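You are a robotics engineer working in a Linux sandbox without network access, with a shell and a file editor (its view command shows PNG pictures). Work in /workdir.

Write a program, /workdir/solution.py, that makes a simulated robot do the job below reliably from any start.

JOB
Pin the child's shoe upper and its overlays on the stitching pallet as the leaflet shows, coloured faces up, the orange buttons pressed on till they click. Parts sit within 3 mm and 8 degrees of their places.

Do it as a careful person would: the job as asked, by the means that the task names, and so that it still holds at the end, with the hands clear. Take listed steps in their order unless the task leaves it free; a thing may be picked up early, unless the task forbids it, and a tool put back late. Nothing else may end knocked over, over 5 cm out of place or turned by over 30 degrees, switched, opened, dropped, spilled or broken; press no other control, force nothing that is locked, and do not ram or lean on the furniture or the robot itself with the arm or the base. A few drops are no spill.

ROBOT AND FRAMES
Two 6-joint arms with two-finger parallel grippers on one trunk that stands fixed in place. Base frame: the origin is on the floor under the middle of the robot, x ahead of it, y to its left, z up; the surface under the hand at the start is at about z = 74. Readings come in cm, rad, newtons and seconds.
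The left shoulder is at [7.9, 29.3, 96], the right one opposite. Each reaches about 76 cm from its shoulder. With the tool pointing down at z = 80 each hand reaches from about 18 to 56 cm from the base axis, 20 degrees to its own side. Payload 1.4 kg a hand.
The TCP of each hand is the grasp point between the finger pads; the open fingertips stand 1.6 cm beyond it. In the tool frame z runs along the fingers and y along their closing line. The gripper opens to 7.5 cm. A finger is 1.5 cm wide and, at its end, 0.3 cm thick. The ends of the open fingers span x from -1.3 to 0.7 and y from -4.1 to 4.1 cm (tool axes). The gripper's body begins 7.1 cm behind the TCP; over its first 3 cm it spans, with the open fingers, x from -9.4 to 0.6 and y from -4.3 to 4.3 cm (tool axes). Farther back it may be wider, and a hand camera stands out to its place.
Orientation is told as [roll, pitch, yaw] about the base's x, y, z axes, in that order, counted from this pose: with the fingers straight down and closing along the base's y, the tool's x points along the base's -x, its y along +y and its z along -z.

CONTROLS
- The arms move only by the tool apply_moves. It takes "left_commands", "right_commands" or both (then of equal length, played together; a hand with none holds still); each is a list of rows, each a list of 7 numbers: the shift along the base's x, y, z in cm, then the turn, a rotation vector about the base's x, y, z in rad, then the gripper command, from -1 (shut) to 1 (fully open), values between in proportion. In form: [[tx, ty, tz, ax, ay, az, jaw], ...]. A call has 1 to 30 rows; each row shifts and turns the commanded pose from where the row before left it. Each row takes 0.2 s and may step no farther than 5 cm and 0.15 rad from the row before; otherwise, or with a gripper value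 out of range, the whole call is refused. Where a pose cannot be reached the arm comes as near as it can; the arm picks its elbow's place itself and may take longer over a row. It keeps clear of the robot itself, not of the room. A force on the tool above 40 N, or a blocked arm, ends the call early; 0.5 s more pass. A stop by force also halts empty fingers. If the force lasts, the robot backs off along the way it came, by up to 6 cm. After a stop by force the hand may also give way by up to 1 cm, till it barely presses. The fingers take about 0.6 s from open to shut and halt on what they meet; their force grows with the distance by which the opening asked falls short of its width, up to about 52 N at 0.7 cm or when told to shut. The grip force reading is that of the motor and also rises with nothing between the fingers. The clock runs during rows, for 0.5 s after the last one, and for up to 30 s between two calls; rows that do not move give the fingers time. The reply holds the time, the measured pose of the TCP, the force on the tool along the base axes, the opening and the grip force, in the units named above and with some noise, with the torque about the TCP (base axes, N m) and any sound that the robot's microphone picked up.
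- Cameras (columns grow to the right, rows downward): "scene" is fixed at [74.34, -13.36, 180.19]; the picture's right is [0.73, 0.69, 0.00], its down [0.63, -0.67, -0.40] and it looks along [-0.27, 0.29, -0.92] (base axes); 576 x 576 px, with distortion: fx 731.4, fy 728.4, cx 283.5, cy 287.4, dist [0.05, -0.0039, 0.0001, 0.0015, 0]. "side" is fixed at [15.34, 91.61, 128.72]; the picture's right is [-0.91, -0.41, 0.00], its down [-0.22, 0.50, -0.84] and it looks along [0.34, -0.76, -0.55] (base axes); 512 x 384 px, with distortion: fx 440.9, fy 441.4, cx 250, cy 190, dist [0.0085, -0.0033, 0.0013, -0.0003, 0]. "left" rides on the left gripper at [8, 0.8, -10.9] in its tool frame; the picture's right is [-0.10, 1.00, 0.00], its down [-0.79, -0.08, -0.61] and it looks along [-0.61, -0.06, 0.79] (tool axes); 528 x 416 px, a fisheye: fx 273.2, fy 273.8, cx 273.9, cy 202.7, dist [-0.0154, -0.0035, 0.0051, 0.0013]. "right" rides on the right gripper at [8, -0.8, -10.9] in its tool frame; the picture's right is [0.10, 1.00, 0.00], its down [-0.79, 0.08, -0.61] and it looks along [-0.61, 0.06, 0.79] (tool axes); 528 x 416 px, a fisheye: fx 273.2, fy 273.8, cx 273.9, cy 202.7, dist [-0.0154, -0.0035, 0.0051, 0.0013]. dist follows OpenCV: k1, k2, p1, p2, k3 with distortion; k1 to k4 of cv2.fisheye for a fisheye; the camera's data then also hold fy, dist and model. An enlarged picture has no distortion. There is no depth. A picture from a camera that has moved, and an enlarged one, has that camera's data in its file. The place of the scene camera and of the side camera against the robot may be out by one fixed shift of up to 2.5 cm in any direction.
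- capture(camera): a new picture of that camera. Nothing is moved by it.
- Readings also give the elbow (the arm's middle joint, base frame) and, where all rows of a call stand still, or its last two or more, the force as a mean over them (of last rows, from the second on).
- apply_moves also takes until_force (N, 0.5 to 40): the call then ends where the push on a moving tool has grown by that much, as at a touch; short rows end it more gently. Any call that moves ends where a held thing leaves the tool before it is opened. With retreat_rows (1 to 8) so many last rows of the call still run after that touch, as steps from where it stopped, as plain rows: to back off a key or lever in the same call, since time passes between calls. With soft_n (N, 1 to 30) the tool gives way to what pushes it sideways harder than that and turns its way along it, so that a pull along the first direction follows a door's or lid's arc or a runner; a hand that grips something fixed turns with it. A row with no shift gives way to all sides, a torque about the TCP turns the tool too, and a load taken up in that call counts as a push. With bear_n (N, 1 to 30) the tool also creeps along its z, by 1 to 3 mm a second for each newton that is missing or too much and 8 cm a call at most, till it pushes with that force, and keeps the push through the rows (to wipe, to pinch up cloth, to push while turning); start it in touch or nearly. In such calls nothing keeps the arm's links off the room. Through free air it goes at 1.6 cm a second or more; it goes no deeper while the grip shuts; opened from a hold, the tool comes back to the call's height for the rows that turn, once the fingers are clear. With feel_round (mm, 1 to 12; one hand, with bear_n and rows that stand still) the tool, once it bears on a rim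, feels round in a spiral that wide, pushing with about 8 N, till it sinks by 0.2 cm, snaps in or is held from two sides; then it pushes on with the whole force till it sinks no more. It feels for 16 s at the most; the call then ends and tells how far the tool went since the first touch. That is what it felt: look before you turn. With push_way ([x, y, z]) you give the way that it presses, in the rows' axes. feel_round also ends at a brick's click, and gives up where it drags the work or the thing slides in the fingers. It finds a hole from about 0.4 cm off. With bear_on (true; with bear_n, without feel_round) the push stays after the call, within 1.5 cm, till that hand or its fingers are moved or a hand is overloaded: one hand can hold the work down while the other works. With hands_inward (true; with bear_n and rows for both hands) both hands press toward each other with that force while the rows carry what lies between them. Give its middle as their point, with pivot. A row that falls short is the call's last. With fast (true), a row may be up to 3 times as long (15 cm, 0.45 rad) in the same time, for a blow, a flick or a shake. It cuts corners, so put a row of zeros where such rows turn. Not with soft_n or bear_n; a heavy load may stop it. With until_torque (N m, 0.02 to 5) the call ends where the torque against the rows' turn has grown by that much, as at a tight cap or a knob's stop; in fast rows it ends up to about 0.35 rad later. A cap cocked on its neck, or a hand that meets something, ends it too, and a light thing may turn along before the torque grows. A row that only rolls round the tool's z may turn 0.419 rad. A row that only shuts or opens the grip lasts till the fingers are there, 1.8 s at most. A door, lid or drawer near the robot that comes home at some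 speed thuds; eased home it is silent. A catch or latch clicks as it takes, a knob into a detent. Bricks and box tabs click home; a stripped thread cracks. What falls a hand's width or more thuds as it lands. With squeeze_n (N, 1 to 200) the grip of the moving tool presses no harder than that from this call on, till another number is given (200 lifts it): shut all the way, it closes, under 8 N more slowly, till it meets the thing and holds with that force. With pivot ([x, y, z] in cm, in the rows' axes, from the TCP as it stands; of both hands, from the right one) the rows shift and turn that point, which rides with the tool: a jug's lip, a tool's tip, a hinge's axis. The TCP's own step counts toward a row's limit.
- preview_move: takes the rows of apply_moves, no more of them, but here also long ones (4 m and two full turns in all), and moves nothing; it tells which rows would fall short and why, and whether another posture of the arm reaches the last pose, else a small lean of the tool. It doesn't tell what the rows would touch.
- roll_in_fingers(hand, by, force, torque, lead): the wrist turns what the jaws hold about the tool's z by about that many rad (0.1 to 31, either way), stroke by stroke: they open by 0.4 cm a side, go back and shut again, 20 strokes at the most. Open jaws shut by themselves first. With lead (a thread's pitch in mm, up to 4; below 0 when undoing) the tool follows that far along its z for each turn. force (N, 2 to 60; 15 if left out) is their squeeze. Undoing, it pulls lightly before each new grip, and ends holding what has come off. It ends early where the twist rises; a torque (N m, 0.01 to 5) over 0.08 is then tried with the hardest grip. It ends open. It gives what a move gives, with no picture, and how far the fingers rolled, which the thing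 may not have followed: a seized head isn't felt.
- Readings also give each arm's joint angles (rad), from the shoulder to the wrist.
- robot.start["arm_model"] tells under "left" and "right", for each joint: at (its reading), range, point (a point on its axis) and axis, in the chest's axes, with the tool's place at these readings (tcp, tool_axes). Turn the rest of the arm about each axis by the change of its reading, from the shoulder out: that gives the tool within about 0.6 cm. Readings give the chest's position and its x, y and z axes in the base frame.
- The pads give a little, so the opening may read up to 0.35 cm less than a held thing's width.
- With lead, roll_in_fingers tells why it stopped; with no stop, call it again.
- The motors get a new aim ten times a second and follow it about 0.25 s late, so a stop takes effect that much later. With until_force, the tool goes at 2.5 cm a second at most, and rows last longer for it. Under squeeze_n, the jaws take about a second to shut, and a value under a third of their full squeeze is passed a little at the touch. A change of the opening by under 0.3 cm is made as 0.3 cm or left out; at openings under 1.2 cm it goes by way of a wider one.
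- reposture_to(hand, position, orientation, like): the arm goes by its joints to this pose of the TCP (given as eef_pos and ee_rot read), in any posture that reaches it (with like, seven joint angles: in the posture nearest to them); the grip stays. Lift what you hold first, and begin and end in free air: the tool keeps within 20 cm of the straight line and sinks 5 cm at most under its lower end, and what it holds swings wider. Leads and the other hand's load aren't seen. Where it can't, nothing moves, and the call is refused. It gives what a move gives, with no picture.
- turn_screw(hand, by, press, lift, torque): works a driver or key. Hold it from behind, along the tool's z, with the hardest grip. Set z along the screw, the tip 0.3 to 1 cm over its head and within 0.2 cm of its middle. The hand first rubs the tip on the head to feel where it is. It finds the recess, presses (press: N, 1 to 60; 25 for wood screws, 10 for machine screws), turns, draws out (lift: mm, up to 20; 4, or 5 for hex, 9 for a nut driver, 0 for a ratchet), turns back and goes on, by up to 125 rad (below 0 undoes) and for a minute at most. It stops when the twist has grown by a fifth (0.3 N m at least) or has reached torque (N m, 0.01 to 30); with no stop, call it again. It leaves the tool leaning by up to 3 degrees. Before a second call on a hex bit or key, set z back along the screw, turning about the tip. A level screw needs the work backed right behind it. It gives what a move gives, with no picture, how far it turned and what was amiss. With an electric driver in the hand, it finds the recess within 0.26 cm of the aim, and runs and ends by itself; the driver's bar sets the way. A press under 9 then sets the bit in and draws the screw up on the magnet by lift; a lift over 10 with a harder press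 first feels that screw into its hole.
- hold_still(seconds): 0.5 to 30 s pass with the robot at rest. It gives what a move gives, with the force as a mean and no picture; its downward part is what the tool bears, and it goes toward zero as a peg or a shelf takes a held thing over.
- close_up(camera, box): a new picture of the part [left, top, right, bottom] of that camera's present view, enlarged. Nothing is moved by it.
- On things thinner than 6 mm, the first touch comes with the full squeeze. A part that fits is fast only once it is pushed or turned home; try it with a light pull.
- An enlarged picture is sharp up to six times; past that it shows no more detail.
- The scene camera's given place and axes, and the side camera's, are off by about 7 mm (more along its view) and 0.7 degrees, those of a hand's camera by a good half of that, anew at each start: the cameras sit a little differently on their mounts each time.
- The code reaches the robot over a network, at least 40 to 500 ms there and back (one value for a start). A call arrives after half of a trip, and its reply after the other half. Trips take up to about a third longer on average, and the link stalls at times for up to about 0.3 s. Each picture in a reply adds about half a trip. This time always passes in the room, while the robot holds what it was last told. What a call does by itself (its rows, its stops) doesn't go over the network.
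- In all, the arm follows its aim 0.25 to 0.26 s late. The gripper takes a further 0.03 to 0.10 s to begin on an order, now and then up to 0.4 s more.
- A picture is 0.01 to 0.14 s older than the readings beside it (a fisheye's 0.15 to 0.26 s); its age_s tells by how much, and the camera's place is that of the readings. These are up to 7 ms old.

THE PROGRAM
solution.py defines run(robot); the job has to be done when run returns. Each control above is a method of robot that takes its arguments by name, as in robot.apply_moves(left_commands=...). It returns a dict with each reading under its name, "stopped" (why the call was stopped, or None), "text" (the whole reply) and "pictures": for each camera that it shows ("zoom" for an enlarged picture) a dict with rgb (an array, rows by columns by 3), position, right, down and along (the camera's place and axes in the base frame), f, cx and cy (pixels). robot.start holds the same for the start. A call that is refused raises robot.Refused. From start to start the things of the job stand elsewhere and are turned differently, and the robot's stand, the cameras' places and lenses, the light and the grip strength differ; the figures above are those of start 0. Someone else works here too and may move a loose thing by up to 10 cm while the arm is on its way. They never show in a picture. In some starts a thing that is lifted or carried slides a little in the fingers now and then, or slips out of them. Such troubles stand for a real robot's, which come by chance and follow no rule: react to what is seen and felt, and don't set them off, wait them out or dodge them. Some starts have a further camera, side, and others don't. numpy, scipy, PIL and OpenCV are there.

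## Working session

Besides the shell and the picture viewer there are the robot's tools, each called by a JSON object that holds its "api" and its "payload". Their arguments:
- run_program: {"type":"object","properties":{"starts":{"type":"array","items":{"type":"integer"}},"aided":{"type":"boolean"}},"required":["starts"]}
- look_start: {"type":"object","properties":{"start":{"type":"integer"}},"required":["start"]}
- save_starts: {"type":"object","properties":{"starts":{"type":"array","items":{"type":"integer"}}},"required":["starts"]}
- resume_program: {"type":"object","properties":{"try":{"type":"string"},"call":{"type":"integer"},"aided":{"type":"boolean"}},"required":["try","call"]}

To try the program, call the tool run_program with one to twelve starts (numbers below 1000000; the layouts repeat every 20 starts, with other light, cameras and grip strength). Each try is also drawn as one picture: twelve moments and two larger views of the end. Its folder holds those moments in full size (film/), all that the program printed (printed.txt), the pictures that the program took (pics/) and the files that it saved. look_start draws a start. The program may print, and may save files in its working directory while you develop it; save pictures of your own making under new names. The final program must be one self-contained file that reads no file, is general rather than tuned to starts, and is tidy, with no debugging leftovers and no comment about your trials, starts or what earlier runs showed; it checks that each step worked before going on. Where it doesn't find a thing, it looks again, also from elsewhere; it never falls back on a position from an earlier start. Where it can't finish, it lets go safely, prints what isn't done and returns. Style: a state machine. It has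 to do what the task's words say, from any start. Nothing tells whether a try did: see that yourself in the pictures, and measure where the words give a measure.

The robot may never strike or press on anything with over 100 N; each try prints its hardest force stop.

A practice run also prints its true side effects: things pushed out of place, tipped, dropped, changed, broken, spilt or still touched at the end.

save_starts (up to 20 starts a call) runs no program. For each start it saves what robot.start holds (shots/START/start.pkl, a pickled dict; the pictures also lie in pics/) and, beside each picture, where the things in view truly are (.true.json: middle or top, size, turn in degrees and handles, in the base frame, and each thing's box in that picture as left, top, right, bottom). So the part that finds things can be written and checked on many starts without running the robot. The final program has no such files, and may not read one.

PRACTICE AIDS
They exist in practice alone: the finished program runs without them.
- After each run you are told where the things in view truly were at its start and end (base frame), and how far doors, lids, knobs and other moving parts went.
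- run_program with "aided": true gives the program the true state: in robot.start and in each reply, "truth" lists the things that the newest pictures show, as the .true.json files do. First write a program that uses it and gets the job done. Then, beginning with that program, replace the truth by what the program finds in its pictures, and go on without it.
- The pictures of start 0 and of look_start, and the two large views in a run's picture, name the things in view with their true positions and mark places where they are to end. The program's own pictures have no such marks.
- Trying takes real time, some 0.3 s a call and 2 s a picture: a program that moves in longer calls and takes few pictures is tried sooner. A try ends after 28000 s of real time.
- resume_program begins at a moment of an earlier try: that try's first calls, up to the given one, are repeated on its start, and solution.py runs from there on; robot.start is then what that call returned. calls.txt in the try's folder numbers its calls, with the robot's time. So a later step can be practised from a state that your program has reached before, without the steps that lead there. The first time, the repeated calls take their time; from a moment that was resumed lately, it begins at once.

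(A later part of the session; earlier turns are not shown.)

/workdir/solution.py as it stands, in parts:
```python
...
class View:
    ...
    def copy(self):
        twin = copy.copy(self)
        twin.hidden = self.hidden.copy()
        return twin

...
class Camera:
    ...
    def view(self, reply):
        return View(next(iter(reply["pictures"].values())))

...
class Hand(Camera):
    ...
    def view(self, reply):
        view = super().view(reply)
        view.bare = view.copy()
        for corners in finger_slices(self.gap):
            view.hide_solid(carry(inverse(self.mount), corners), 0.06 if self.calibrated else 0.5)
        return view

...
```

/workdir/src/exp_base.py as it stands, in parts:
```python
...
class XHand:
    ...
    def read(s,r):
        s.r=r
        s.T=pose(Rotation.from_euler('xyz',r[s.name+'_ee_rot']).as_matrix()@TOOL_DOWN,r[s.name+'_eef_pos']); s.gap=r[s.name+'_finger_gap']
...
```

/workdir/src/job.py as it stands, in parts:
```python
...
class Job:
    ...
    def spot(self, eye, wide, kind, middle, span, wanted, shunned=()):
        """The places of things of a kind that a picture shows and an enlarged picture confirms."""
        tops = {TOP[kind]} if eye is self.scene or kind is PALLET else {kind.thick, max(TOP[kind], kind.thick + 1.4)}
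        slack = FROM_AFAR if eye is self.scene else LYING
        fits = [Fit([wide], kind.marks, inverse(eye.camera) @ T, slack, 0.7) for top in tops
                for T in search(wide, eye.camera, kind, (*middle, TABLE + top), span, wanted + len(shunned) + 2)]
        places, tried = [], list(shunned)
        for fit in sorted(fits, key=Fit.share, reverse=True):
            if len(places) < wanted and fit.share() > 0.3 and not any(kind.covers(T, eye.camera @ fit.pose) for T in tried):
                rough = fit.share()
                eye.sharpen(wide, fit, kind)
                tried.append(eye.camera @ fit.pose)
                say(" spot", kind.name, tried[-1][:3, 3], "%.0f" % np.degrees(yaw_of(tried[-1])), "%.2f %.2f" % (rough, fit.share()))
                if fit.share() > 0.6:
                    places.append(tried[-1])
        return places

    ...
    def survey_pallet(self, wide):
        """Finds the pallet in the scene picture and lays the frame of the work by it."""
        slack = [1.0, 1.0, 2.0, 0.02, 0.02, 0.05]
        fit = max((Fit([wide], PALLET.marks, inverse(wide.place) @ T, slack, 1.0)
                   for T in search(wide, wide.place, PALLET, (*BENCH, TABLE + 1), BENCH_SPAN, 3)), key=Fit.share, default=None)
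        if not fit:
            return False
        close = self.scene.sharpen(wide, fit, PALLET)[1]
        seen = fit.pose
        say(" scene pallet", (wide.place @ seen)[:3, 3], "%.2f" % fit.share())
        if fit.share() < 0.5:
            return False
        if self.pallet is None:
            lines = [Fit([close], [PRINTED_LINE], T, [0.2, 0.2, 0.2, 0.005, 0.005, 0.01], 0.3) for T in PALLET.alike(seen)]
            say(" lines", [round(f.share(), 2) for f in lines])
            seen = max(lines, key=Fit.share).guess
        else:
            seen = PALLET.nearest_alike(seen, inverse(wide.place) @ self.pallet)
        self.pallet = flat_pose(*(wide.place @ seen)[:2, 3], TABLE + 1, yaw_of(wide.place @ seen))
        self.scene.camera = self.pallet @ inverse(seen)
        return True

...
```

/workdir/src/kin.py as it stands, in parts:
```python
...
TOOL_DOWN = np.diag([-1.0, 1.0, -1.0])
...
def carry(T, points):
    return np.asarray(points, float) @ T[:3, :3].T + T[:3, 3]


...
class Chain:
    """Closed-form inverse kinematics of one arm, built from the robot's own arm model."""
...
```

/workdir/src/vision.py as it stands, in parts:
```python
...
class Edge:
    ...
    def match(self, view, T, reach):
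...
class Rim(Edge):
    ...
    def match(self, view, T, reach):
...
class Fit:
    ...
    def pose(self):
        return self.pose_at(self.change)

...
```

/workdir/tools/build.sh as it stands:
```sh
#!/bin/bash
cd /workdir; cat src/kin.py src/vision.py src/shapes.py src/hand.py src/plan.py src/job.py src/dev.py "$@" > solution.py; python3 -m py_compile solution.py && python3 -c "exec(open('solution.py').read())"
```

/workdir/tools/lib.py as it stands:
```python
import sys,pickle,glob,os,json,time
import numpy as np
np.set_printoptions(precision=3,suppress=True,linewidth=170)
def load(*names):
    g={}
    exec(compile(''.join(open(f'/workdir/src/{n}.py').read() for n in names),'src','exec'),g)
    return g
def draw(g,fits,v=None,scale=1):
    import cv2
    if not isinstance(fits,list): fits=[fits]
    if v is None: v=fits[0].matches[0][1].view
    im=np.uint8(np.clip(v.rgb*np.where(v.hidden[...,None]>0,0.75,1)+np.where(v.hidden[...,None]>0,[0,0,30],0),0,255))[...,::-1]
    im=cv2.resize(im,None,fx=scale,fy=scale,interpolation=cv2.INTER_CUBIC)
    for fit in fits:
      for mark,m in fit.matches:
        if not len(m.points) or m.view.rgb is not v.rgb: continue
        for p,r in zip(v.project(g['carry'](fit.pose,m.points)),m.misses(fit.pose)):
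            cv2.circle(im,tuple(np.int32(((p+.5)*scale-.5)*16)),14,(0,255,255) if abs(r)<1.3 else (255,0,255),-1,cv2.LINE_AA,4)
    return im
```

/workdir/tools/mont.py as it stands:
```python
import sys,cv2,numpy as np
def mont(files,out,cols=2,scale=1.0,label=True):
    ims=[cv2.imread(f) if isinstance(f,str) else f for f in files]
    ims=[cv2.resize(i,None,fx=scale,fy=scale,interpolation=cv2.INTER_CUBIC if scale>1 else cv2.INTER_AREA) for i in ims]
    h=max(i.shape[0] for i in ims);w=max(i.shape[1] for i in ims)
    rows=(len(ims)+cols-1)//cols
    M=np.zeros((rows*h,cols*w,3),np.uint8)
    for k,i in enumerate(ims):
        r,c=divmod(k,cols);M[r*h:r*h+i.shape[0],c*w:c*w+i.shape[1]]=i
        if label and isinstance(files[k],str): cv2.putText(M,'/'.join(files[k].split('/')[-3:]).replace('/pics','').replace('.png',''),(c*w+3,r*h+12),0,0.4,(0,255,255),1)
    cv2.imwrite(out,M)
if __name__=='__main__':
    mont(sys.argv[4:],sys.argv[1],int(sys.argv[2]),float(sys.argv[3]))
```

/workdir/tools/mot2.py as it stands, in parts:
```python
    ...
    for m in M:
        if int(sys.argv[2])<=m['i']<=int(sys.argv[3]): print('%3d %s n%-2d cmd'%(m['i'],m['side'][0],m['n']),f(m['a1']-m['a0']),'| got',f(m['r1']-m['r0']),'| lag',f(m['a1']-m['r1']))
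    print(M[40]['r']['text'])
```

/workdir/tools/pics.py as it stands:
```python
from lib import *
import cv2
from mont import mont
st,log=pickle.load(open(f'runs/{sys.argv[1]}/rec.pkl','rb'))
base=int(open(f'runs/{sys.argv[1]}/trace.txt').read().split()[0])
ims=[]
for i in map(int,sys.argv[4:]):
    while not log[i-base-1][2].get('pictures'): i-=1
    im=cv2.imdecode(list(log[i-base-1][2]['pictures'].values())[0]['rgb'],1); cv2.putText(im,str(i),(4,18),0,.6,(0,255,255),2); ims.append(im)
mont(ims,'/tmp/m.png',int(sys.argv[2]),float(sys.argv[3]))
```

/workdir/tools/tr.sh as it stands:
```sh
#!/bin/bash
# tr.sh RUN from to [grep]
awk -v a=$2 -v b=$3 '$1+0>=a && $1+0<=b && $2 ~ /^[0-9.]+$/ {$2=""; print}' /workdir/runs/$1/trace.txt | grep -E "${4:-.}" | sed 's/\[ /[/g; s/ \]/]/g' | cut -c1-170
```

```bash
cd /workdir && sed -i '/M\[40\]/d' tools/mot2.py && sed -i "s/print('%3d %s n%-2d cmd'%(m\['i'\],m\['side'\]\[0\],m\['n'\]),f(m\['a1'\]-m\['a0'\]),'| got',f(m\['r1'\]-m\['r0'\]),'| lag',f(m\['a1'\]-m\['r1'\]))/print('%3d %s n%-2d cmd'%(m['i'],m['side'][0],m['n']),f(m['a1']-m['a0']),'| lag',f(m['a1']-m['r1']),'| xyz',((m['A']-m['T'])[:3,3]).round(2),'q',m['j1'].round(2))/" tools/mot2.py && python3 tools/mot2.py 009_start4 150 207
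```

```text
151 l n26 cmd -1830  -461 -74.7  1034  -162  -965 | lag   0.4   5.2  -1.9  -1.4  -2.2   2.7 | xyz [ 0.07  0.07 -0.1 ] q [-1.36  0.17  1.66  1.32  1.56 -0.5 ]
156 l n30 cmd  2196   919  -879  -414   394  1330 | lag  -0.0  17.9 -21.2  10.4   6.5  -1.3 | xyz [ 0.12  0.04 -0.36] q [0.83 1.08 0.8  0.89 1.94 0.84]
157 l n2  cmd  -4.0  10.7   6.7 -15.0   4.0  -4.7 | lag  -0.3  20.3 -21.9   8.8   8.9  -0.9 | xyz [ 0.17  0.06 -0.45] q [0.83 1.08 0.81 0.88 1.94 0.83]
160 l n6  cmd  -6.3   151  -159  68.3 -31.5 -13.4 | lag  -3.7  13.0 -12.1  -1.9   5.0  -4.3 | xyz [ 0.29  0.13 -0.33] q [0.83 1.24 0.65 0.95 1.92 0.82]
163 l n5  cmd   6.2 -70.3   195  -172  22.0  -5.0 | lag  -2.1   6.3 -29.3  17.4   4.2  -2.7 | xyz [ 0.35 -0.09  0.46] q [0.83 1.18 0.85 0.77 1.94 0.82]
164 l n1  cmd   0.0   0.0   0.0   0.0   0.0   0.0 | lag  -2.4   6.5 -16.0   8.9   0.4  -2.8 | xyz [0.19 0.02 0.08] q [0.83 1.18 0.84 0.78 1.94 0.82]
165 l n4  cmd   2.4 -33.2 -19.8  53.6  -0.4   2.8 | lag  -1.0  -4.5 -17.7  11.4   0.3   1.3 | xyz [ 0.24 -0.18  0.72] q [0.83 1.15 0.83 0.82 1.94 0.82]
168 l n19 cmd  -545  -502   964  -598  -185  -465 | lag  -1.2   7.5  -4.9  -2.7   3.8  -4.0 | xyz [ 0.15  0.1  -0.17] q [0.29 0.64 1.77 0.24 1.75 0.35]
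171 l n6  cmd   0.6  21.1  21.9 -40.6  -5.2 -30.7 | lag  -5.9  10.5  -6.8   1.5   1.0  -4.0 | xyz [ 0.11  0.28 -0.28] q [0.29 0.66 1.8  0.2  1.75 0.32]
174 l n6  cmd  -3.8  16.6   1.8 -14.4  -2.9  -0.6 | lag  -3.1   9.1  -5.6   2.3   3.7  -1.1 | xyz [ 0.05  0.2  -0.26] q [0.29 0.68 1.8  0.18 1.74 0.32]
177 l n4  cmd  -2.1  17.8  12.0 -36.6  -5.4  -6.5 | lag  -5.6  24.9   2.2 -20.5  -1.2  -4.9 | xyz [-0.02  0.27 -1.  ] q [0.29 0.68 1.8  0.17 1.74 0.32]
180 l n4  cmd   5.6 -52.5 -12.0  57.9   1.2   4.9 | lag  -2.0  -3.9  -6.6   1.7  -0.9  -0.7 | xyz [0.29 0.   0.34] q [0.29 0.66 1.8  0.2  1.74 0.32]
183 l n6  cmd  -1.5  34.1  -4.8 -11.6   2.8   4.0 | lag  -3.8   8.5  -3.7  -3.3   2.3  -5.1 | xyz [ 0.11  0.21 -0.24] q [0.29 0.68 1.79 0.2  1.74 0.33]
186 l n6  cmd  -1.5   0.2   9.3 -22.6  -2.2  -8.9 | lag  -3.8   3.4   3.1  -2.6   1.5  -3.9 | xyz [-0.07  0.24 -0.21] q [0.29 0.68 1.79 0.17 1.74 0.32]
189 l n6  cmd  -0.7  -6.0   6.0   6.8  -1.6   2.7 | lag  -3.0  13.3  -8.5  -0.2   4.2  -7.1 | xyz [ 0.14  0.21 -0.34] q [0.29 0.67 1.81 0.18 1.74 0.32]
192 l n6  cmd   1.5   9.7  -8.6  -4.0   6.2  -1.9 | lag  -7.3  14.3 -11.7   3.6   1.7  -4.5 | xyz [ 0.19  0.34 -0.33] q [0.29 0.68 1.81 0.17 1.75 0.32]
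195 l n4  cmd  -3.0  20.4  -0.6 -15.5  -1.2   4.2 | lag  -8.4  31.8 -11.9  -7.2   0.7   1.9 | xyz [ 0.13  0.37 -1.02] q [0.29 0.68 1.81 0.16 1.75 0.31]
198 l n4  cmd   8.4 -59.5   2.2  44.6  -0.7  -1.9 | lag  -4.5  -4.9 -10.0   9.6  -0.1   1.2 | xyz [0.29 0.12 0.42] q [0.29 0.66 1.81 0.19 1.75 0.31]
201 l n6  cmd  -2.7  38.7  -7.0 -21.5  -1.2   2.7 | lag  -4.1   5.9  -0.7  -0.8   3.7  -3.8 | xyz [ 0.    0.28 -0.23] q [0.29 0.68 1.79 0.18 1.74 0.32]
204 l n6  cmd   1.5  -5.3   6.7   1.3   6.2   1.9 | lag  -3.3   3.9   0.3   0.9   3.9  -6.4 | xyz [-0.05  0.27 -0.18] q [0.29 0.68 1.8  0.18 1.75 0.33]
207 l n4  cmd  -2.1  18.2   9.0 -31.4  -5.1  -5.9 | lag  -4.7  21.2   5.1 -18.3   1.5  -2.6 | xyz [-0.11  0.29 -0.93] q [0.29 0.68 1.8  0.17 1.75 0.32]
```

```bash
cd /workdir && tools/tr.sh 009_start9 568 600; echo; tools/tr.sh 009_start4 676 700 "miss|force|pallet|part"; grep -h "heard" runs/009_start9/trace.txt | sort | uniq -c
```

```text
570  part [47.95 -2.02 77.9] tilt [0.1 -0.] moved [0. 0. -0.] [(91, 96)] doubt 0.017
570  pallet [43.14 5.53 74.85] [(53, 69), (9, 14)] doubt 0.021
570  miss [-0.02 -0.01] mean [-0.02 -0.01] z 1.76 1.76
570  lower
571  force [0.4, 0.1, 2.7] None [0.01 0. 0.34]
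573  part [47.97 -2.03 77.49] tilt [-0.3 0.1] moved [-0.01 -0.01 0.01] [(96, 96)] doubt 0.016
573  pallet [43.09 5.51 75.12] [(53, 60), (9, 14)] doubt 0.027
573  miss [-0.08 0.15] mean [-0.08 0.15] z 1.04 1.04
573  press
575  pressed [0.02 0.02 -0.39] [0.16 -0. 0.04] t: 677.0
575  release
579  part [48.17 -2.3 77.09] tilt [0.3 -0.] moved [0.29 -0.22 0.19] [(161, 161)] doubt 0.010
579  pallet [42.84 5.16 75.41] [(40, 54), (2, 14)] doubt 0.030
579  miss [-0.26 0.73] mean [-0.26 0.73] z 0.21 0.21
579  pinch
582  part [48.36 -1.72 76.31] tilt [1.3 -0.7] moved [-0.13 0.21 -0.2] [(152, 156)] doubt 0.010
585  part [48.28 -1.85 76.03] tilt [3.9 -0.9] moved [-0.09 -0.13 -0.28] [(94, 168)] doubt 0.033
585  let_go
586  survey
589  scene pallet [43.17 5.54 75.45] 0.85
590  spot button [49.5 3.16 74.94] 15 0.81 0.56
591  spot button [47.8 -2.12 75.17] 15 0.69 0.86
591  plan
591  move button right lean 20 width 2.0 cost 2.3 [47.8 -2.12] -> [47.94 -2.06] True
591  reach
594  spot button [48.36 -1.8 76.37] 15 0.93 0.94
594  pinch
597  part [48.36 -1.73 76.37] tilt [0.6 -1.1] moved [-0.01 0.06 0.01] [(168, 168)] doubt 0.011
598  at grip [-0.13 0.04 -0.17] [-6.4, -3.6, -0.4]
599  gap 1.89 17.5 width 2.0

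678  part [49.65 18.59 77.92] tilt [0.4 0.3] moved [-0. -0. -0.] [(82, 82)] doubt 0.022
678  pallet [44.51 11.35 75.05] [(67, 74), (1, 4)] doubt 0.037
678  miss [0.13 0.01] mean [0.13 0.01] z 1.55 1.55
681  part [49.77 18.67 78.01] tilt [-0.3 0.3] moved [0. 0.01 0.01] [(82, 82)] doubt 0.022
681  pallet [44.58 11.31 75.01] [(66, 73), (2, 4)] doubt 0.036
681  miss [-0.02 0.04] mean [-0.02 0.04] z 1.68 1.68
682  force [-3.2, 0.5, 4.1] None [0.04 -0. 0.61]
684  part [49.78 18.65 77.75] tilt [0.3 0.2] moved [0. 0. 0.] [(81, 81)] doubt 0.022
684  pallet [44.54 11.2 74.92] [(68, 72), (1, 4)] doubt 0.036
684  miss [-0.12 0.04] mean [-0.12 0.04] z 1.55 1.55
687  part [49.8 18.63 77.83] tilt [-0.1 0.1] moved [-0. -0. -0.] [(81, 81)] doubt 0.022
687  pallet [44.6 11.17 74.94] [(68, 72), (1, 4)] doubt 0.037
687  miss [-0.14 -0.01] mean [-0.14 -0.01] z 1.63 1.63
690  part [49.73 18.52 77.99] tilt [0. -0.2] moved [-0. -0. -0.] [(81, 81)] doubt 0.022
690  pallet [44.68 11.49 75.03] [(70, 73), (1, 4)] doubt 0.036
690  miss [0.32 -0.09] mean [0.32 -0.09] z 1.7 1.7
693  part [49.57 18.8 77.72] tilt [0.3 -0.3] moved [0. -0. 0.] [(80, 80)] doubt 0.022
693  pallet [44.56 11.32 75.01] [(66, 72), (1, 4)] doubt 0.038
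693  miss [-0.14 -0.19] mean [-0.14 -0.19] z 1.39 1.39
696  part [49.93 18.66 78.01] tilt [-0.2 0.5] moved [-0. 0. -0.] [(81, 81)] doubt 0.023
696  pallet [44.54 11.33 75.09] [(67, 73), (0, 2)] doubt 0.067
696  miss [0.01 0.26] mean [0.01 0.26] z 1.58 1.58
699  part [49.73 18.43 77.92] tilt [-0. -0.2] moved [0. -0. 0.] [(81, 81)] doubt 0.022
699  pallet [44.66 11.24 74.93] [(69, 74), (1, 4)] doubt 0.036
699  miss [0.13 -0.13] mean [0.13 -0.13] z 1.72 1.72
      3 heard: snap
```

```bash
cd /workdir && python3 tools/pics.py 009_start9 3 0.9 570 571 573 574 579 580; python3 - <<'E'
import pickle,json
st,log=pickle.load(open('/workdir/runs/009_start9/rec.pkl','rb'))
for i in range(566,582):
    n,k,r=log[i]
    tr=r.get('truth'); 
    if isinstance(tr,dict): tr=tr.get('things')
    print(i+1,n,[l for l in r['text'].split('\n') if 'heard' in l],[(t['name'][:9],t['centre'],t['tilt']) for t in (tr or []) if t['name'] in('stitching pallet',) or (t['name']=='clamp button' and t['centre'][1]<2)])
E
```

```text
567 close_up [] [('stitching', [43.9, 6.0, 75.2], 0), ('clamp but', [48.8, -1.3, 77.3], 1)]
568 apply_moves [] [('stitching', [43.9, 6.0, 75.2], 0), ('clamp but', [48.7, -1.4, 77.3], 0)]
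569 capture [] [('stitching', [43.9, 6.0, 75.2], 0), ('clamp but', [48.7, -1.4, 77.3], 0)]
570 close_up [] [('stitching', [43.9, 6.0, 75.2], 0), ('clamp but', [48.7, -1.4, 77.3], 0)]
571 apply_moves [] [('stitching', [43.9, 6.0, 75.2], 0), ('clamp but', [48.7, -1.5, 76.8], 0)]
572 capture [] [('stitching', [43.9, 6.0, 75.2], 0), ('clamp but', [48.7, -1.5, 76.8], 0)]
573 close_up [] [('stitching', [43.9, 6.0, 75.2], 0), ('clamp but', [48.7, -1.5, 76.8], 0)]
574 apply_moves [] [('stitching', [43.9, 6.0, 75.2], 0), ('clamp but', [48.6, -1.5, 76.4], 0)]
575 apply_moves ['heard: snap'] [('stitching', [43.9, 6.0, 75.2], 0), ('clamp but', [48.7, -1.5, 76.3], 1)]
576 apply_moves [] [('stitching', [43.9, 6.0, 75.2], 0), ('clamp but', [48.7, -1.5, 76.3], 0)]
577 apply_moves [] [('stitching', [43.9, 6.0, 75.2], 0), ('clamp but', [48.7, -1.5, 76.3], 0)]
578 capture [] [('stitching', [43.9, 6.0, 75.2], 0), ('clamp but', [48.7, -1.5, 76.3], 0)]
579 close_up [] [('stitching', [43.9, 6.0, 75.2], 0), ('clamp but', [48.7, -1.5, 76.3], 0)]
580 apply_moves [] [('stitching', [43.9, 6.0, 75.2], 0), ('clamp but', [48.7, -1.5, 76.3], 0)]
581 capture [] [('stitching', [43.9, 6.0, 75.2], 0), ('clamp but', [48.7, -1.5, 76.3], 0)]
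582 close_up [] [('stitching', [43.9, 6.0, 75.2], 0), ('clamp but', [48.7, -1.5, 76.3], 0)]
```

View /tmp/m.png

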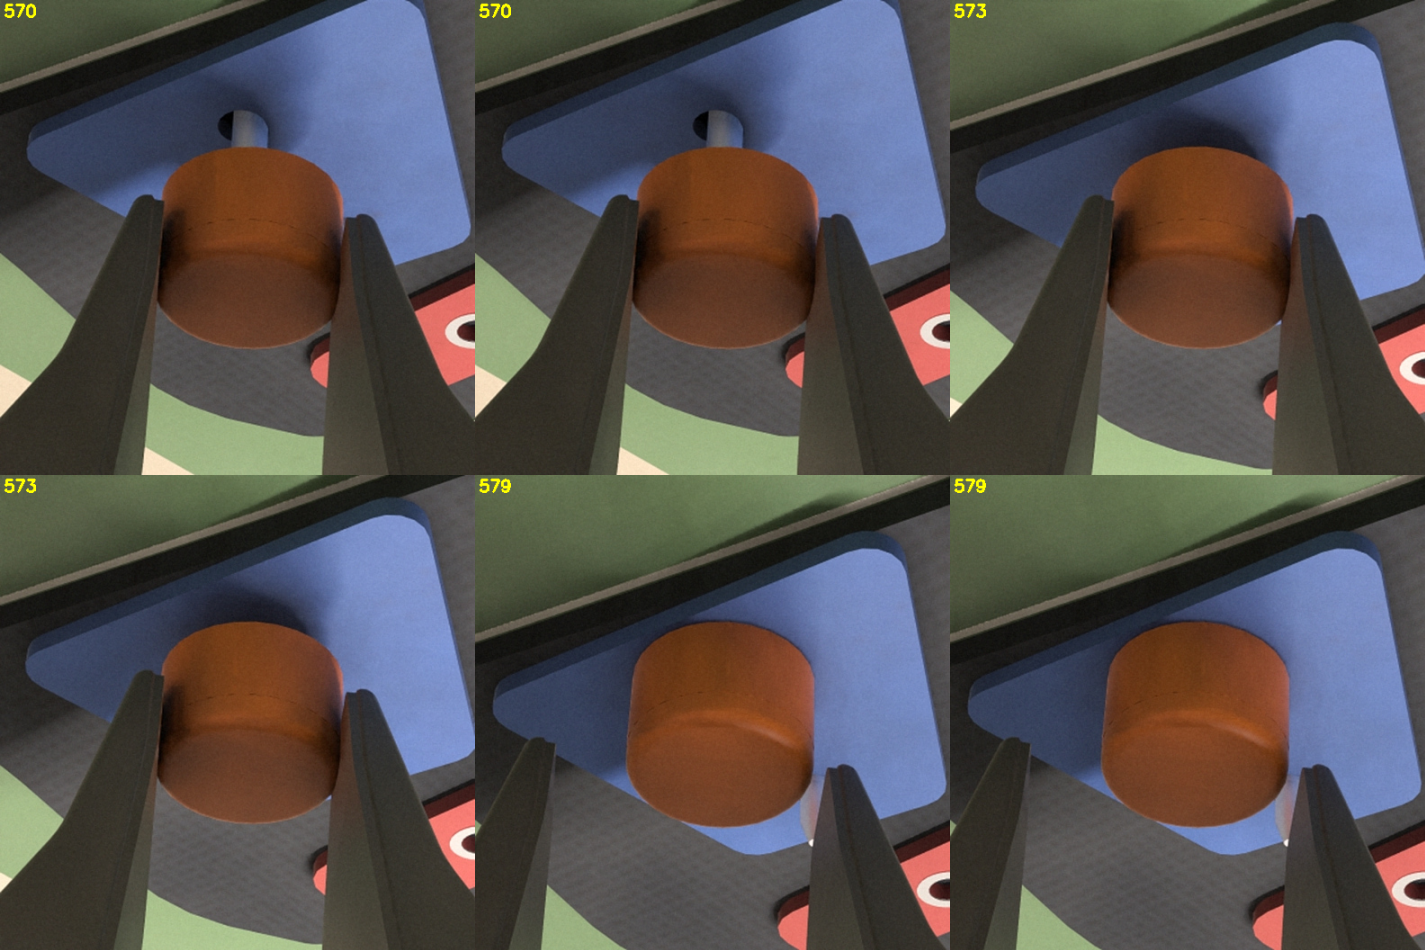

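```bash
cd /workdir && python3 tools/mot2.py 009_start9 565 592 | cut -c1-125; python3 tools/mot2.py 009_start0 650 664 | cut -c1-125
cat > tools/replay.py <<'E'
# replay.py RUN call [call..] : re-run the recorded try from the state before the first call, drawing the fits made at these calls
from lib import *
import cv2,base64
from mont import mont
run=sys.argv[1]; want=list(map(int,sys.argv[2:]))
g={}; exec(compile(open(os.environ.get('SRC',f'runs/{run}/solution.py')).read(),'solution.py','exec'),g)
st,log=pickle.load(open(f'runs/{run}/rec.pkl','rb')); states=pickle.load(open(f'runs/{run}/states.pkl','rb')); base=states[0][0]
un=lambda r: dict(r,pictures={k:dict(p,rgb=cv2.imdecode(p['rgb'],1)[...,::-1].copy()) for k,p in r['pictures'].items()})
n0,name,blob=[s for s in states if s[0]<want[0]][-1]
class Stop(Exception): pass
class R:
    Refused=Stop
    def __init__(s): s.i=n0-base; s.start=un(log[s.i-1][2] if s.i else st)
    def __getattr__(s,name):
        def call(**k):
            if s.i+base>=want[-1]: raise g['Done']()
            n,_,r=log[s.i]; s.i+=1
            if n!=name: print('diverged at',s.i+base,n,name); raise g['Done']()
            return un(r)
        return call
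ims=[]
def hook(l,f):
    if int(l.split()[0]) in want:
        print(l[:200])
        if f is not None and os.environ.get('W','') in l:
            for v in {id(m.view.rgb):m.view for _,m in f.matches}.values(): ims.append(draw(g,f,v))
g['DEV'].update(hook=hook,resume=(n0,name,base64.b64encode(blob)))
os.makedirs('/tmp/fk',exist_ok=True); os.chdir('/tmp/fk'); g['run'](R())
if ims: mont(ims,'/tmp/m.png',min(len(ims),int(os.environ.get('C',4))),float(os.environ.get('S',0.9)))
E
W=pallet python3 tools/replay.py 009_start9 570 579
```

```text
565 r n6  cmd   1.9   5.8 -13.9   6.7   1.7  -4.3 | lag   9.7  35.7  36.4 -50.3  -7.3  15.8 | xyz [-0.97  0.16 -2.5 ] q [ 0.6
568 r n6  cmd  -0.3  -6.0  10.2  -4.2   2.5   7.2 | lag  10.5  32.9  38.6 -52.4  -6.8  15.0 | xyz [-0.97  0.2  -2.41] q [ 0.6
571 r n5  cmd  -0.7  17.3   7.8 -23.8  -1.7  -4.1 | lag   9.8  40.6  39.4 -59.3 -10.1  11.8 | xyz [-1.01  0.18 -2.76] q [ 0.6
574 r n1  cmd   0.0   0.0   0.0   0.0   0.0   0.0 | lag  10.7  32.1  44.7 -62.0 -11.3  12.1 | xyz [-1.02  0.25 -2.48] q [ 0.6
575 r n5  cmd   0.0   0.0   0.0   0.0   0.0   0.0 | lag  11.4  25.5  39.9 -49.1  -8.7  12.6 | xyz [-1.04  0.23 -2.09] q [ 0.6
576 r n1  cmd   0.0   0.0   0.0   0.0   0.0   0.0 | lag  11.0  13.7  40.8 -33.2  -7.9  11.8 | xyz [-1.18  0.09 -1.62] q [ 0.6
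577 r n6  cmd -11.0 -63.2 -76.5   118   7.9 -11.8 | lag   8.7 -40.2   8.9  29.6  -1.5   4.5 | xyz [-0.57  0.21  1.57] q [ 0.5
580 r n6  cmd   3.9  50.8  28.6 -43.3 -10.3  16.0 | lag  12.3 -11.1  23.9  11.4 -11.5  14.6 | xyz [-1.25  0.22 -0.17] q [ 0.5
583 r n7  cmd   6.5 -37.0 -21.2  67.9  -3.3   4.6 | lag  10.9 -22.5  11.3  25.1 -11.6  12.3 | xyz [-0.97  0.3   0.67] q [ 0.6
586 r n4  cmd -10.9 -21.5 -55.8  63.3  11.6 -12.3 | lag   7.3 -37.2   9.3  27.3  -2.8   5.9 | xyz [-0.59  0.14  1.43] q [ 0.5
587 r n29 cmd -1978  -780   481   688  29.4  -333 | lag -30.7   7.7 -32.5  44.5 -11.0 -27.5 | xyz [-0.72  0.1   0.67] q [-1.3
592 r n28 cmd  1937   771  -532  -581  -122  49.8 | lag  12.2 -19.6   9.3  23.4  -9.5  11.8 | xyz [-0.97  0.37  0.6 ] q [ 0.5
652 l n4  cmd   0.6  23.5   1.4 -18.2   3.7   4.2 | lag  -2.8   0.9   8.4  -3.4  10.6   3.5 | xyz [-0.21  0.31 -0.18] q [ 0.2
655 l n1  cmd   0.0   0.0   0.0   0.0   0.0   0.0 | lag  -3.8  -1.4  11.3  -5.6   8.3  -1.5 | xyz [-0.22  0.33 -0.16] q [ 0.2
656 l n5  cmd   0.0   0.0   0.0   0.0   0.0   0.0 | lag  -2.9  -7.5   6.3   7.2  10.5  -0.5 | xyz [-0.22  0.33  0.16] q [ 0.2
657 l n1  cmd   0.0   0.0   0.0   0.0   0.0   0.0 | lag  -2.4 -24.3  19.2   2.1   9.8   1.0 | xyz [-0.3   0.31  0.47] q [ 0.2
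658 l n4  cmd   2.4 -43.0 -48.6  94.6  -9.8  -1.0 | lag  -1.0 -63.3 -25.9  87.0   1.8  -0.0 | xyz [0.03 0.06 2.78] q [ 0.21  
661 l n19 cmd -1607  -432 -93.0   585  15.4  -443 | lag  -3.6   0.4 -99.9   104  11.6  -6.8 | xyz [-0.28  0.25  2.53] q [-1.4
570 671.3  part [48.   -1.83 77.87] tilt [0.1 0. ] moved [ 0.01  0.01 -0.01] [(90, 96)] doubt 0.016
570 671.3  pallet [43.12  5.49 74.87] [(50, 66), (7, 14)] doubt 0.024
570 671.3  miss [-0.27  0.09] mean [-0.27  0.09] z 1.7 1.7
diverged at 575 apply_moves capture
```

View /tmp/m.png

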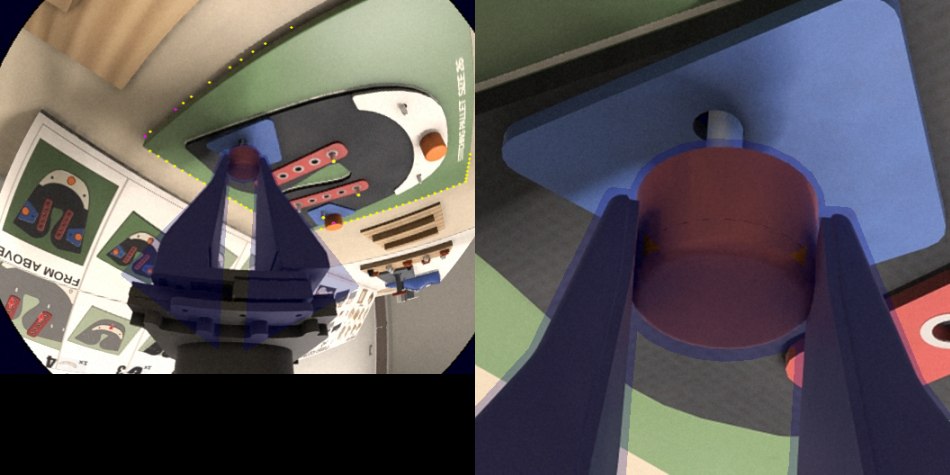

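```bash
cd /workdir && python3 tools/mot2.py 009_start9 280 548 | grep " r " | cut -c1-112 | awk 'NR<8 || NR>0' | tail -14; python3 - <<'E'
import pickle
st,log=pickle.load(open('/workdir/runs/009_start9/rec.pkl','rb'))
for i in list(range(476,492))+list(range(512,530)):
    n,k,r=log[i]
    if n=='apply_moves': print(i+1,[x for x in k if x!='push_way'],r['right_eef_pos'],r['left_eef_pos'],r['stopped'])
E
```

```text
281 r n6  cmd   0.7  17.8   6.1 -13.1   1.7   1.0 | lag  -0.1   9.6   1.8  -6.0  -2.8   4.9 | xyz [-0.09  0.   -
284 r n4  cmd  -1.7   8.7  13.4 -27.5  -4.6   0.7 | lag  -0.4  10.4   5.8 -14.2  -5.3   5.5 | xyz [-0.07  0.05 -
287 r n1  cmd   0.0   0.0   0.0   0.0   0.0   0.0 | lag   0.3  16.4  -5.9  -9.3  -9.2   7.0 | xyz [-0.01  0.23 -
288 r n5  cmd  -0.3 -58.9 -36.8  94.6   9.2  -7.0 | lag  -0.5  -6.4  -1.4   1.6  -0.6  -0.1 | xyz [0.09 0.05 0.3
291 r n30 cmd -2022  -845   640   527  -282 -1231 | lag   1.7   7.4   3.9 -13.1  -7.4   3.2 | xyz [ 0.22 -0.18 -
527 r n23 cmd  2285   175   402  -885   281  1385 | lag  -3.9   6.3   8.6 -14.1  -7.8  -3.0 | xyz [-0.05 -0.08 -
530 r n6  cmd   4.7   116  61.0  -172   6.2   3.2 | lag   5.4  42.1  21.0 -54.6 -10.8   9.4 | xyz [-0.46  0.05 -
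533 r n6  cmd  -5.4  -118 -64.8   174  10.8  -9.4 | lag   8.4  22.0  28.0 -52.8  -1.7   8.9 | xyz [-0.29  0.18 -
534 r n24 cmd -2278  -142  -379   835  -306 -1374 | lag -14.4   9.3  57.7 -53.3  -2.6 -12.6 | xyz [-0.41  0.1  -
539 r n28 cmd  2347   249   276  -767  -278  -592 | lag  21.4  37.4  22.1 -52.6   9.5  16.0 | xyz [-0.63  0.2  -
542 r n6  cmd  32.0   128  35.7  -178  -7.4  28.0 | lag  28.9  57.4  16.9 -60.9   7.0  22.5 | xyz [-1.04  0.19 -
545 r n6  cmd   7.4  23.4 -10.6  -4.2   0.7   5.7 | lag  26.0  60.8  16.0 -61.7   5.3  24.9 | xyz [-1.01  0.1  -
548 r n7  cmd   2.4  44.6  14.2 -59.6  -0.8   5.3 | lag  26.5  65.3  10.3 -62.6   5.0  28.9 | xyz [-1.01  0.15 -
478 ['left_commands', 'squeeze_n'] [9.46, -55.18, 97.38] [36.5, 5.41, 78.12] None
479 ['left_commands', 'bear_n'] [9.46, -55.18, 97.38] [36.48, 5.33, 77.83] None
480 ['left_commands'] [9.46, -55.18, 97.38] [36.43, 5.35, 78.03] None
481 ['left_commands'] [9.47, -55.18, 97.38] [36.27, 5.45, 77.99] None
484 ['left_commands'] [9.47, -55.18, 97.38] [9.72, 56.88, 94.54] None
490 ['left_commands'] [9.47, -55.19, 97.37] [55.51, 20.61, 81.83] None
513 ['left_commands'] [9.47, -55.19, 97.37] [48.08, 13.93, 77.89] None
516 ['left_commands', 'squeeze_n'] [9.47, -55.19, 97.37] [48.08, 13.93, 77.89] None
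517 ['left_commands', 'bear_n'] [9.47, -55.19, 97.37] [48.09, 13.95, 77.59] None
518 ['left_commands'] [9.47, -55.19, 97.37] [47.95, 13.96, 77.82] None
519 ['left_commands'] [9.48, -55.19, 97.37] [48.1, 13.82, 77.23] None
522 ['left_commands'] [9.48, -55.19, 97.37] [9.48, 55.86, 93.83] None
527 ['right_commands'] [27.38, -3.47, 82.67] [9.44, 55.85, 93.81] None
530 ['right_commands'] [27.65, -3.67, 79.44] [9.44, 55.85, 93.81] None
```

```bash
cd /workdir && python3 - <<'E'
import pickle,glob,collections,re
st,log=pickle.load(open('/workdir/runs/009_start9/rec.pkl','rb'))
print([k for k in log[529][2] if not k.startswith(('left','right'))]); print(log[529][2]['text'][:900]); print(log[529][1])
C=collections.Counter()
for f in sorted(glob.glob('runs/009*/rec.pkl')):
    st,log=pickle.load(open(f,'rb'))
    for i,(n,k,r) in enumerate(log):
        for l in r['text'].split('\n'):
            if not re.match(r'(left_|right_|t:|chest|left joints|right joints)',l) and n=='apply_moves': C[re.sub(r'[-\d.]+','#',l)[:200]]+=1
for k,v in C.most_common(): print(v,k)
E
tools/tr.sh 009_start9 526 535
```

```text
['stopped', 'text', 't', 'chest position', 'chest axes', 'truth', 'pictures']
t: 627.7
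left_eef_pos: [9.44, 55.85, 93.81]
left_ee_rot: [-0.017, 0.014, 0.868]
left_force: [0.0, -0.4, 0.4]
left_torque: [-0.03, -0.04, 0.02]
left_finger_gap: 2.86
left_finger_force: 0.0
left_joint angles: [-1.363, 0.134, 0.0, 1.85, 1.178, 1.562, -0.496]
left_elbow: [7.11, 35.4, 122.2]
right_eef_pos: [27.65, -3.67, 79.44]
right_ee_rot: [0.047, -0.372, -0.014]
right_force: [1.3, 1.8, 1.3]
right_torque: [-0.11, 0.1, 0.02]
right_finger_gap: 5.42
right_finger_force: 0.1
right_joint angles: [0.913, 0.372, 0.0, 2.176, 0.325, 1.836, 0.881]
right_elbow: [13.1, -20.81, 120.59]
right hand out of reach, approached as far as the arm can: row 3 (row 3: the arm would meet the robot's body; short by 0.5 cm and 0.0 rad)
right joints allow a turn about the tool's z of: [1.047, -2.094]
chest position: [-0.01, 0.01, 95.99]
chest axes: [[1.0, 0.0, 0.0], [0.0, 1.0, 0.0], [0.0, 0.0, 1.0]]
{'right_commands': [[0.5226445283477084, -0.2827147744404548, -3.17545176520278, -0.013156648540614444, -0.015444506156990978, -0.002052927400673007, -0.06666666666666665], [0.0, 0.0, 0.0, 0.0, 0.0, 0.0, -0.06666666666666665], [-0.2163097126737803, 0.07458721538727042, -0.4368764539656098, 0.002217787361009428, 0.004660512976354436, 0.0007010128041843725, -0.06666666666666665], [-0.22061723588361914, 0.06794448769346362, -0.43396342058633763, 0.0021809156057982786, 0.0046752523497115665, 0.000684578315397513, -0.06666666666666665], [-0.2248126641595043, 0.06130254541201685, -0.4309441180359386, 0.002143905193986488, 0.00468972906171046, 0.0006682257098746801, -0.06666666666666665], [0.0, 0.0, 0.0, 0.0, 0.0, 0.0, -0.06666666666666665]]}
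31 stops so far: #, the hardest at # N
14 heard: snap
5 right hand out of reach, approached as far as the arm can: row # (row #: the arm would meet the robot's body; short by # cm and # rad)
4 stopped in row # (left hand): the held thing left the tool; the commanded pose is now the measured one
2 stopped in row # (right hand): the held thing left the tool; the commanded pose is now the measured one
1 heard: thud
1 stopped in row # (left hand): the force on the tool passed its limit at # N (the readings are from after the stop); the commanded pose is now the measured one
1 right hand out of reach, approached as far as the arm can: row # (row #: joint # at its end (# is at the shoulder); short by # cm and # rad)
526  spot button [27.77 -5.28 75.28] 15 0.75 0.87
526  plan
526  move button right lean 20 width 2.0 cost 2.2 [27.77 -5.28] -> [47.93 -2.06] True
526  reach
529  spot button [27.61 -5.06 75.26] 15 0.91 0.92
529  pinch
532  part [27.61 -5.06 75.26] tilt [0.3 -0.] moved [0. 0. 0.] [(0, 168)] doubt 1.212
532  let_go
533  survey
```

```bash
cd /workdir && python3 - <<'E'
import sys; sys.path.insert(0,'tools')
from lib import *
g=load('kin','vision','shapes','hand'); globals().update(g)
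for f in sorted(glob.glob('runs/009*/rec.pkl')):
    st,log=pickle.load(open(f,'rb'))
    for i,(n,k,r) in enumerate(log):
        for l in r['text'].split('\n'):
            if 'out of reach' in l or 'passed its limit' in l:
                s='right' if 'right' in l else 'left'
                T=pose(Rotation.from_euler("xyz",r[s+"_ee_rot"]).as_matrix()@TOOL_DOWN,r[s+"_eef_pos"])
                print(f[5:16],i+1,l[55:190],T[:3,3],'cam',carry(T,(8,0,-10.9)).round(1),r[s+'_joint angles'])
print(st['arm_model']['right']['range'])
ch=Chain(st['arm_model']['right'],np.array(st['chest position'])); print(ch.zero,ch.signs,ch.upper,ch.lower,ch.drop,ch.wrist)
E
tools/tr.sh 009_start9 0 24 | head -30;  tools/tr.sh 009_start9 28 72 "miss|pallet|put|lay" | head -20
```

```text
009_start4/ 530 an: row 10 (row 10: the arm would meet the robot's body; short by 1.9 cm and 0.035 rad) [29.45  0.81 79.96] cam [17.5  0.9 86.2] [0.991, 0.503, 0.0, 1.953, 0.426, 1.946, 0.949]
009_start4/ 533 an: row 1 (row 1: the arm would meet the robot's body; short by 2.8 cm and 0.052 rad) [29.43  0.83 79.96] cam [17.5  0.9 86.3] [0.991, 0.501, 0.0, 1.953, 0.426, 1.946, 0.949]
009_start4/ 534 an: row 2 (row 2: the arm would meet the robot's body; short by 0.3 cm and 0.0 rad) [29.42  0.83 79.96] cam [17.5  0.9 86.3] [0.991, 0.501, 0.0, 1.953, 0.426, 1.946, 0.949]
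009_start6/ 649 sed its limit at 40 N (the readings are from after the stop); the commanded pose is now the measured one [35.98  9.55 77.76] cam [30.6  4.6 89.2] [0.445, 0.609, 0.0, 1.901, 0.6, 1.491, 1.274]
009_start9/ 530 an: row 3 (row 3: the arm would meet the robot's body; short by 0.5 cm and 0.0 rad) [27.65 -3.67 79.44] cam [16.2 -4.  86.7] [0.913, 0.372, 0.0, 2.176, 0.325, 1.836, 0.881]
009_start9/ 542 an: row 5 (row 5: the arm would meet the robot's body; short by 0.6 cm and 0.0 rad) [24.71  1.47 78.78] cam [30.2 -8.7 85.7] [0.986, 0.476, 0.0, 2.046, 0.398, 1.237, -1.077]
009_start9/ 703 an: row 19 (row 19: joint 4 at its end (1 is at the shoulder); short by 3.6 cm and 0.07 rad) [ 24.79 -52.1  112.27] cam [ 18.7 -42.2 119.1] [-0.578, 0.047, 0.0, 1.265, 1.522, 2.077, -0.044]
[[-2.58309, 3.01942], [-1.53589, 2.05949], [0.0, 0.0], [0.03491, 3.05433], [-1.53589, 1.53589], [0.03491, 3.10669], [-2.05949, 2.05949]]
[-0.     1.571  0.24   1.33   1.571 -0.   ] [ 1.  1.  1.  1. -1.  1.] 26.3987423942884 25.22142343326403 7.399254131677607 [ -4.398   0.004 -16.63 ]
0  survey
4  scene pallet [43.22 5.51 75.44] 0.85
4  lines [0.03, 0.02, 0.02, 0.98]
5  spot vamp [40.46 29.84 76.92] -85 0.54 0.48
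5  study
8  mount True [8.44 -0.65 -11.3]
9  pallet [43.5 7.45 75.49] [(89, 95), (19, 20), (183, 187)] doubt 0.015
9  bias [0.07 1.49 0.21] [-2.21 1.03 0.]
13  mount True [8.06 0.11 -10.95]
14  pallet [43.78 5.57 75.22] [(82, 82), (17, 20), (198, 199)] doubt 0.012
14  bias [0.61 0.36 0.21] [1.5 -0.23 0.]
14  scan
17  spot vamp [40.32 31.27 75.88] -83 0.95 0.92
17  plan
17  move vamp left lean 10 width 6.76 cost 1.4 [40.32 31.27] -> [43.22 5.51] True
17  reach
20  spot vamp [40.19 30.92 75.85] -83 0.92 0.94
20  pinch
23  part [40.14 30.82 75.84] tilt [-0.9 -1.2] moved [-0.05 -0.1 -0.01] [(165, 168)] doubt 0.008
24  at grip [0.06 0.15 0.01] [0.1, -0.9, 0.9]
left_finger_gap: 
left_finger_force: 
right_finger_gap: 
right_finger_force: 
left_finger_gap: 
left_finger_force: 
right_finger_gap: 
right_finger_force: 
left_finger_gap: 
left_finger_force: 
31  pallet [43.21 5.3 74.94] [(77, 77), (0, 0), (23, 23)] doubt 0.017
31  miss [-0.12 0.02] mean [-0.12 0.02] z 3.42 3.63
34  pallet [43.29 5.62 75.] [(83, 84), (0, 0), (17, 17)] doubt 0.015
34  miss [0.11 -0.02] mean [0.1 -0.02] z 2.29 2.3
37  pallet [43.19 5.51 74.97] [(90, 90), (0, 0), (9, 9)] doubt 0.016
37  miss [-0.09 -0.09] mean [-0.07 -0.08] z 1.52 1.61
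40  pallet [43.25 5.55 75.03] [(85, 85), (0, 0), (30, 30)] doubt 0.012
40  miss [0.04 0.15] mean [0.04 0.14] z 1.72 1.79
43  pallet [43.25 5.54 75.01] [(75, 86), (0, 0), (24, 24)] doubt 0.017
43  miss [-0.11 0.08] mean [-0.11 0.07] z 1.65 1.69
46  pallet [43.27 5.48 74.77] [(48, 90), (0, 0), (5, 10)] doubt 0.261
46  put_back
47  lay
50  pallet [43.43 6.02 74.48] [(83, 91), (6, 14), (151, 174)] doubt 0.058
57  scene pallet [43.21 5.52 75.42] 0.84
```

```bash
cd /workdir && tools/tr.sh 009_start9 72 76 "pallet"; W=pallet python3 tools/replay.py 009_start9 43 46; cp /tmp/m.png /tmp/m1.png;  W=pallet python3 tools/replay.py 009_start9 75; cp /tmp/m.png /tmp/m2.png; python3 tools/pics.py 009_start9 2 0.8 4 5; python3 tools/mont.py /tmp/m3.png 2 1 /tmp/m2.png /tmp/m.png; python3 tools/mont.py /tmp/m.png 1 1 /tmp/m1.png /tmp/m3.png
```

```text
75  pallet [43.22 5.08 75.12] [(59, 82), (0, 0), (7, 16)] doubt 0.249
 43  61.4  part [43.32  5.65 77.07] tilt [-0.  0.] moved [ 0.  0. -0.] [(132, 147)] doubt 0.011
 43  61.4  pallet [43.25  5.54 75.01] [(75, 86), (0, 0), (24, 24)] doubt 0.017
 43  61.4  miss [-0.12  0.08] mean [-0.11  0.07] z 1.65 1.69
 46  63.8  part [43.04  5.48 76.89] tilt [-0.  -0.2] moved [ 0. -0. -0.] [(134, 147)] doubt 0.011
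 46  63.8  pallet [43.28  5.48 74.77] [(48, 90), (0, 0), (5, 10)] doubt 0.261
 46  63.8 put_back
 75   0.0  part [43.2   5.45 78.81] tilt [-0.1  0.1] moved [-0.01 -0.    0.  ] [(143, 147)] doubt 0.010
 75   0.0  pallet [43.22  5.08 75.12] [(59, 82), (0, 0), (7, 16)] doubt 0.249
 75   0.0 put_back
```

View /tmp/m.png

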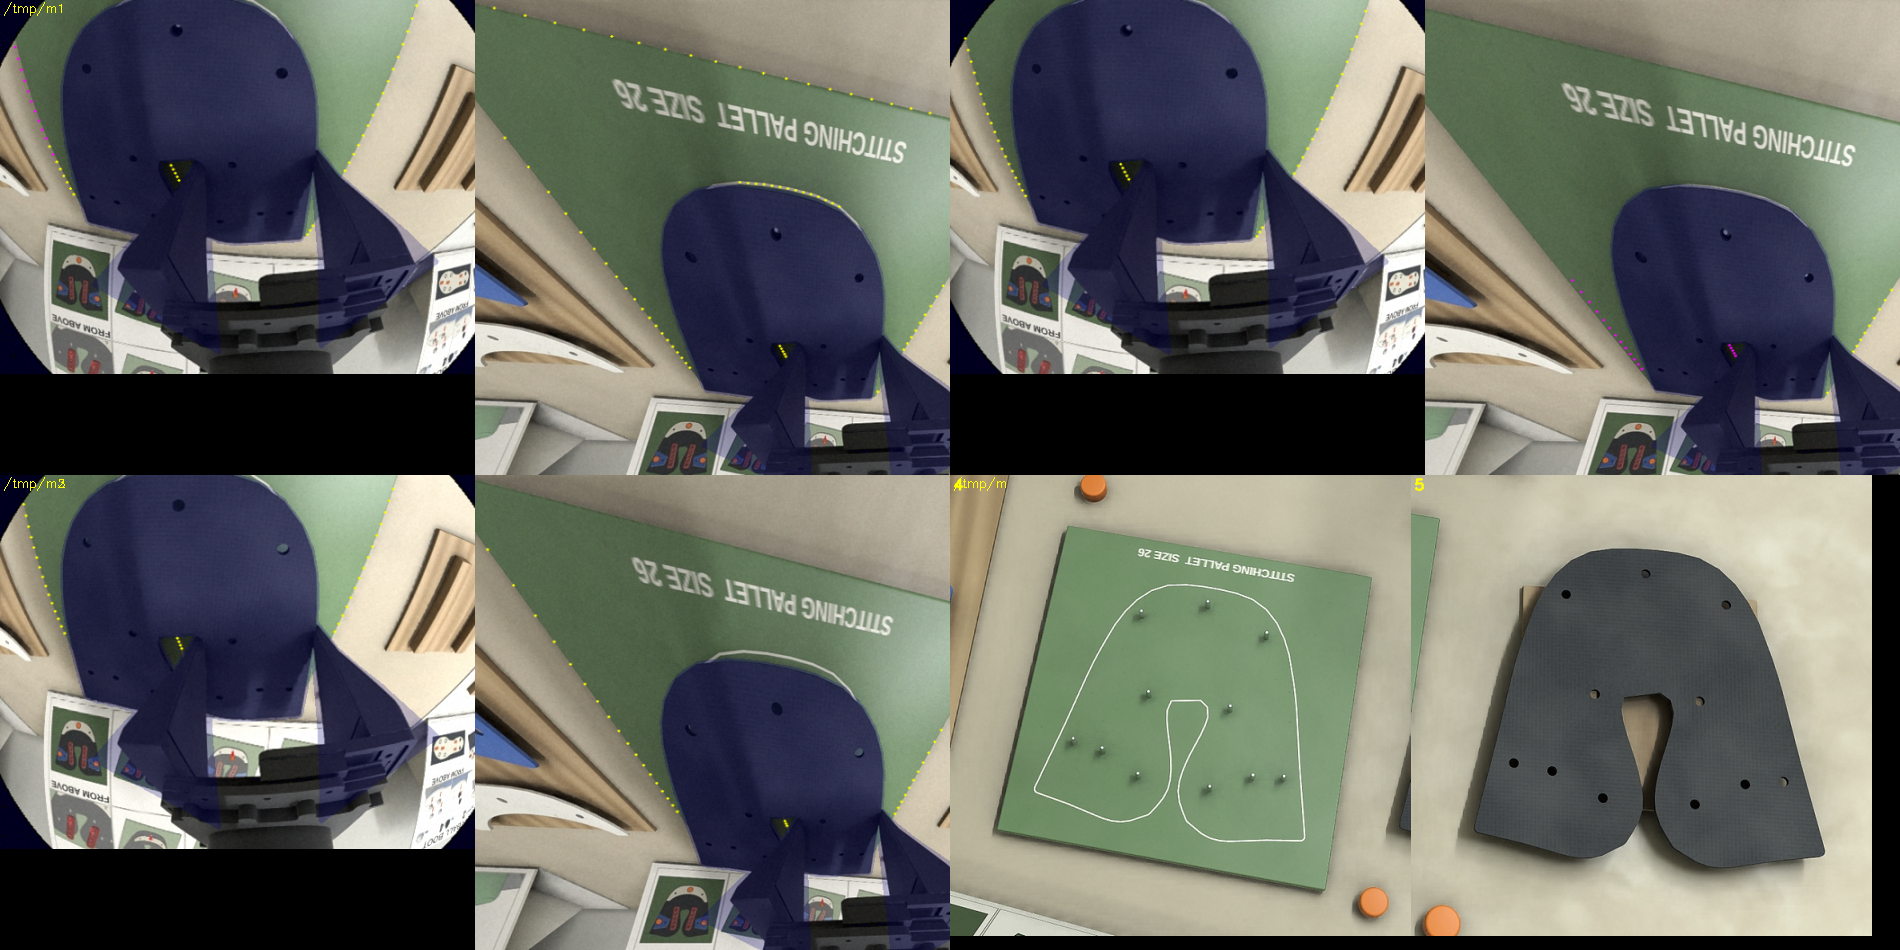

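```bash
cd /workdir && sed -i 's/"%.2f %.2f" % (rough, fit.share()))/"%.2f %.2f" % (rough, fit.share()), fit=fit)/; s/"%.2f" % fit.share())$/"%.2f" % fit.share(), fit=fit)/' src/job.py && tools/build.sh && SRC=solution.py S=0.8 python3 tools/replay.py 009_start9 4 5
```

```text
  4   8.7  scene pallet [43.21  5.52 75.4 ] 0.85
  4   8.7  lines [0.03, 0.02, 0.02, 0.98]
  5   8.7  spot vamp [40.47 29.84 76.94] -85 0.58 0.47
  5   8.7 study
```

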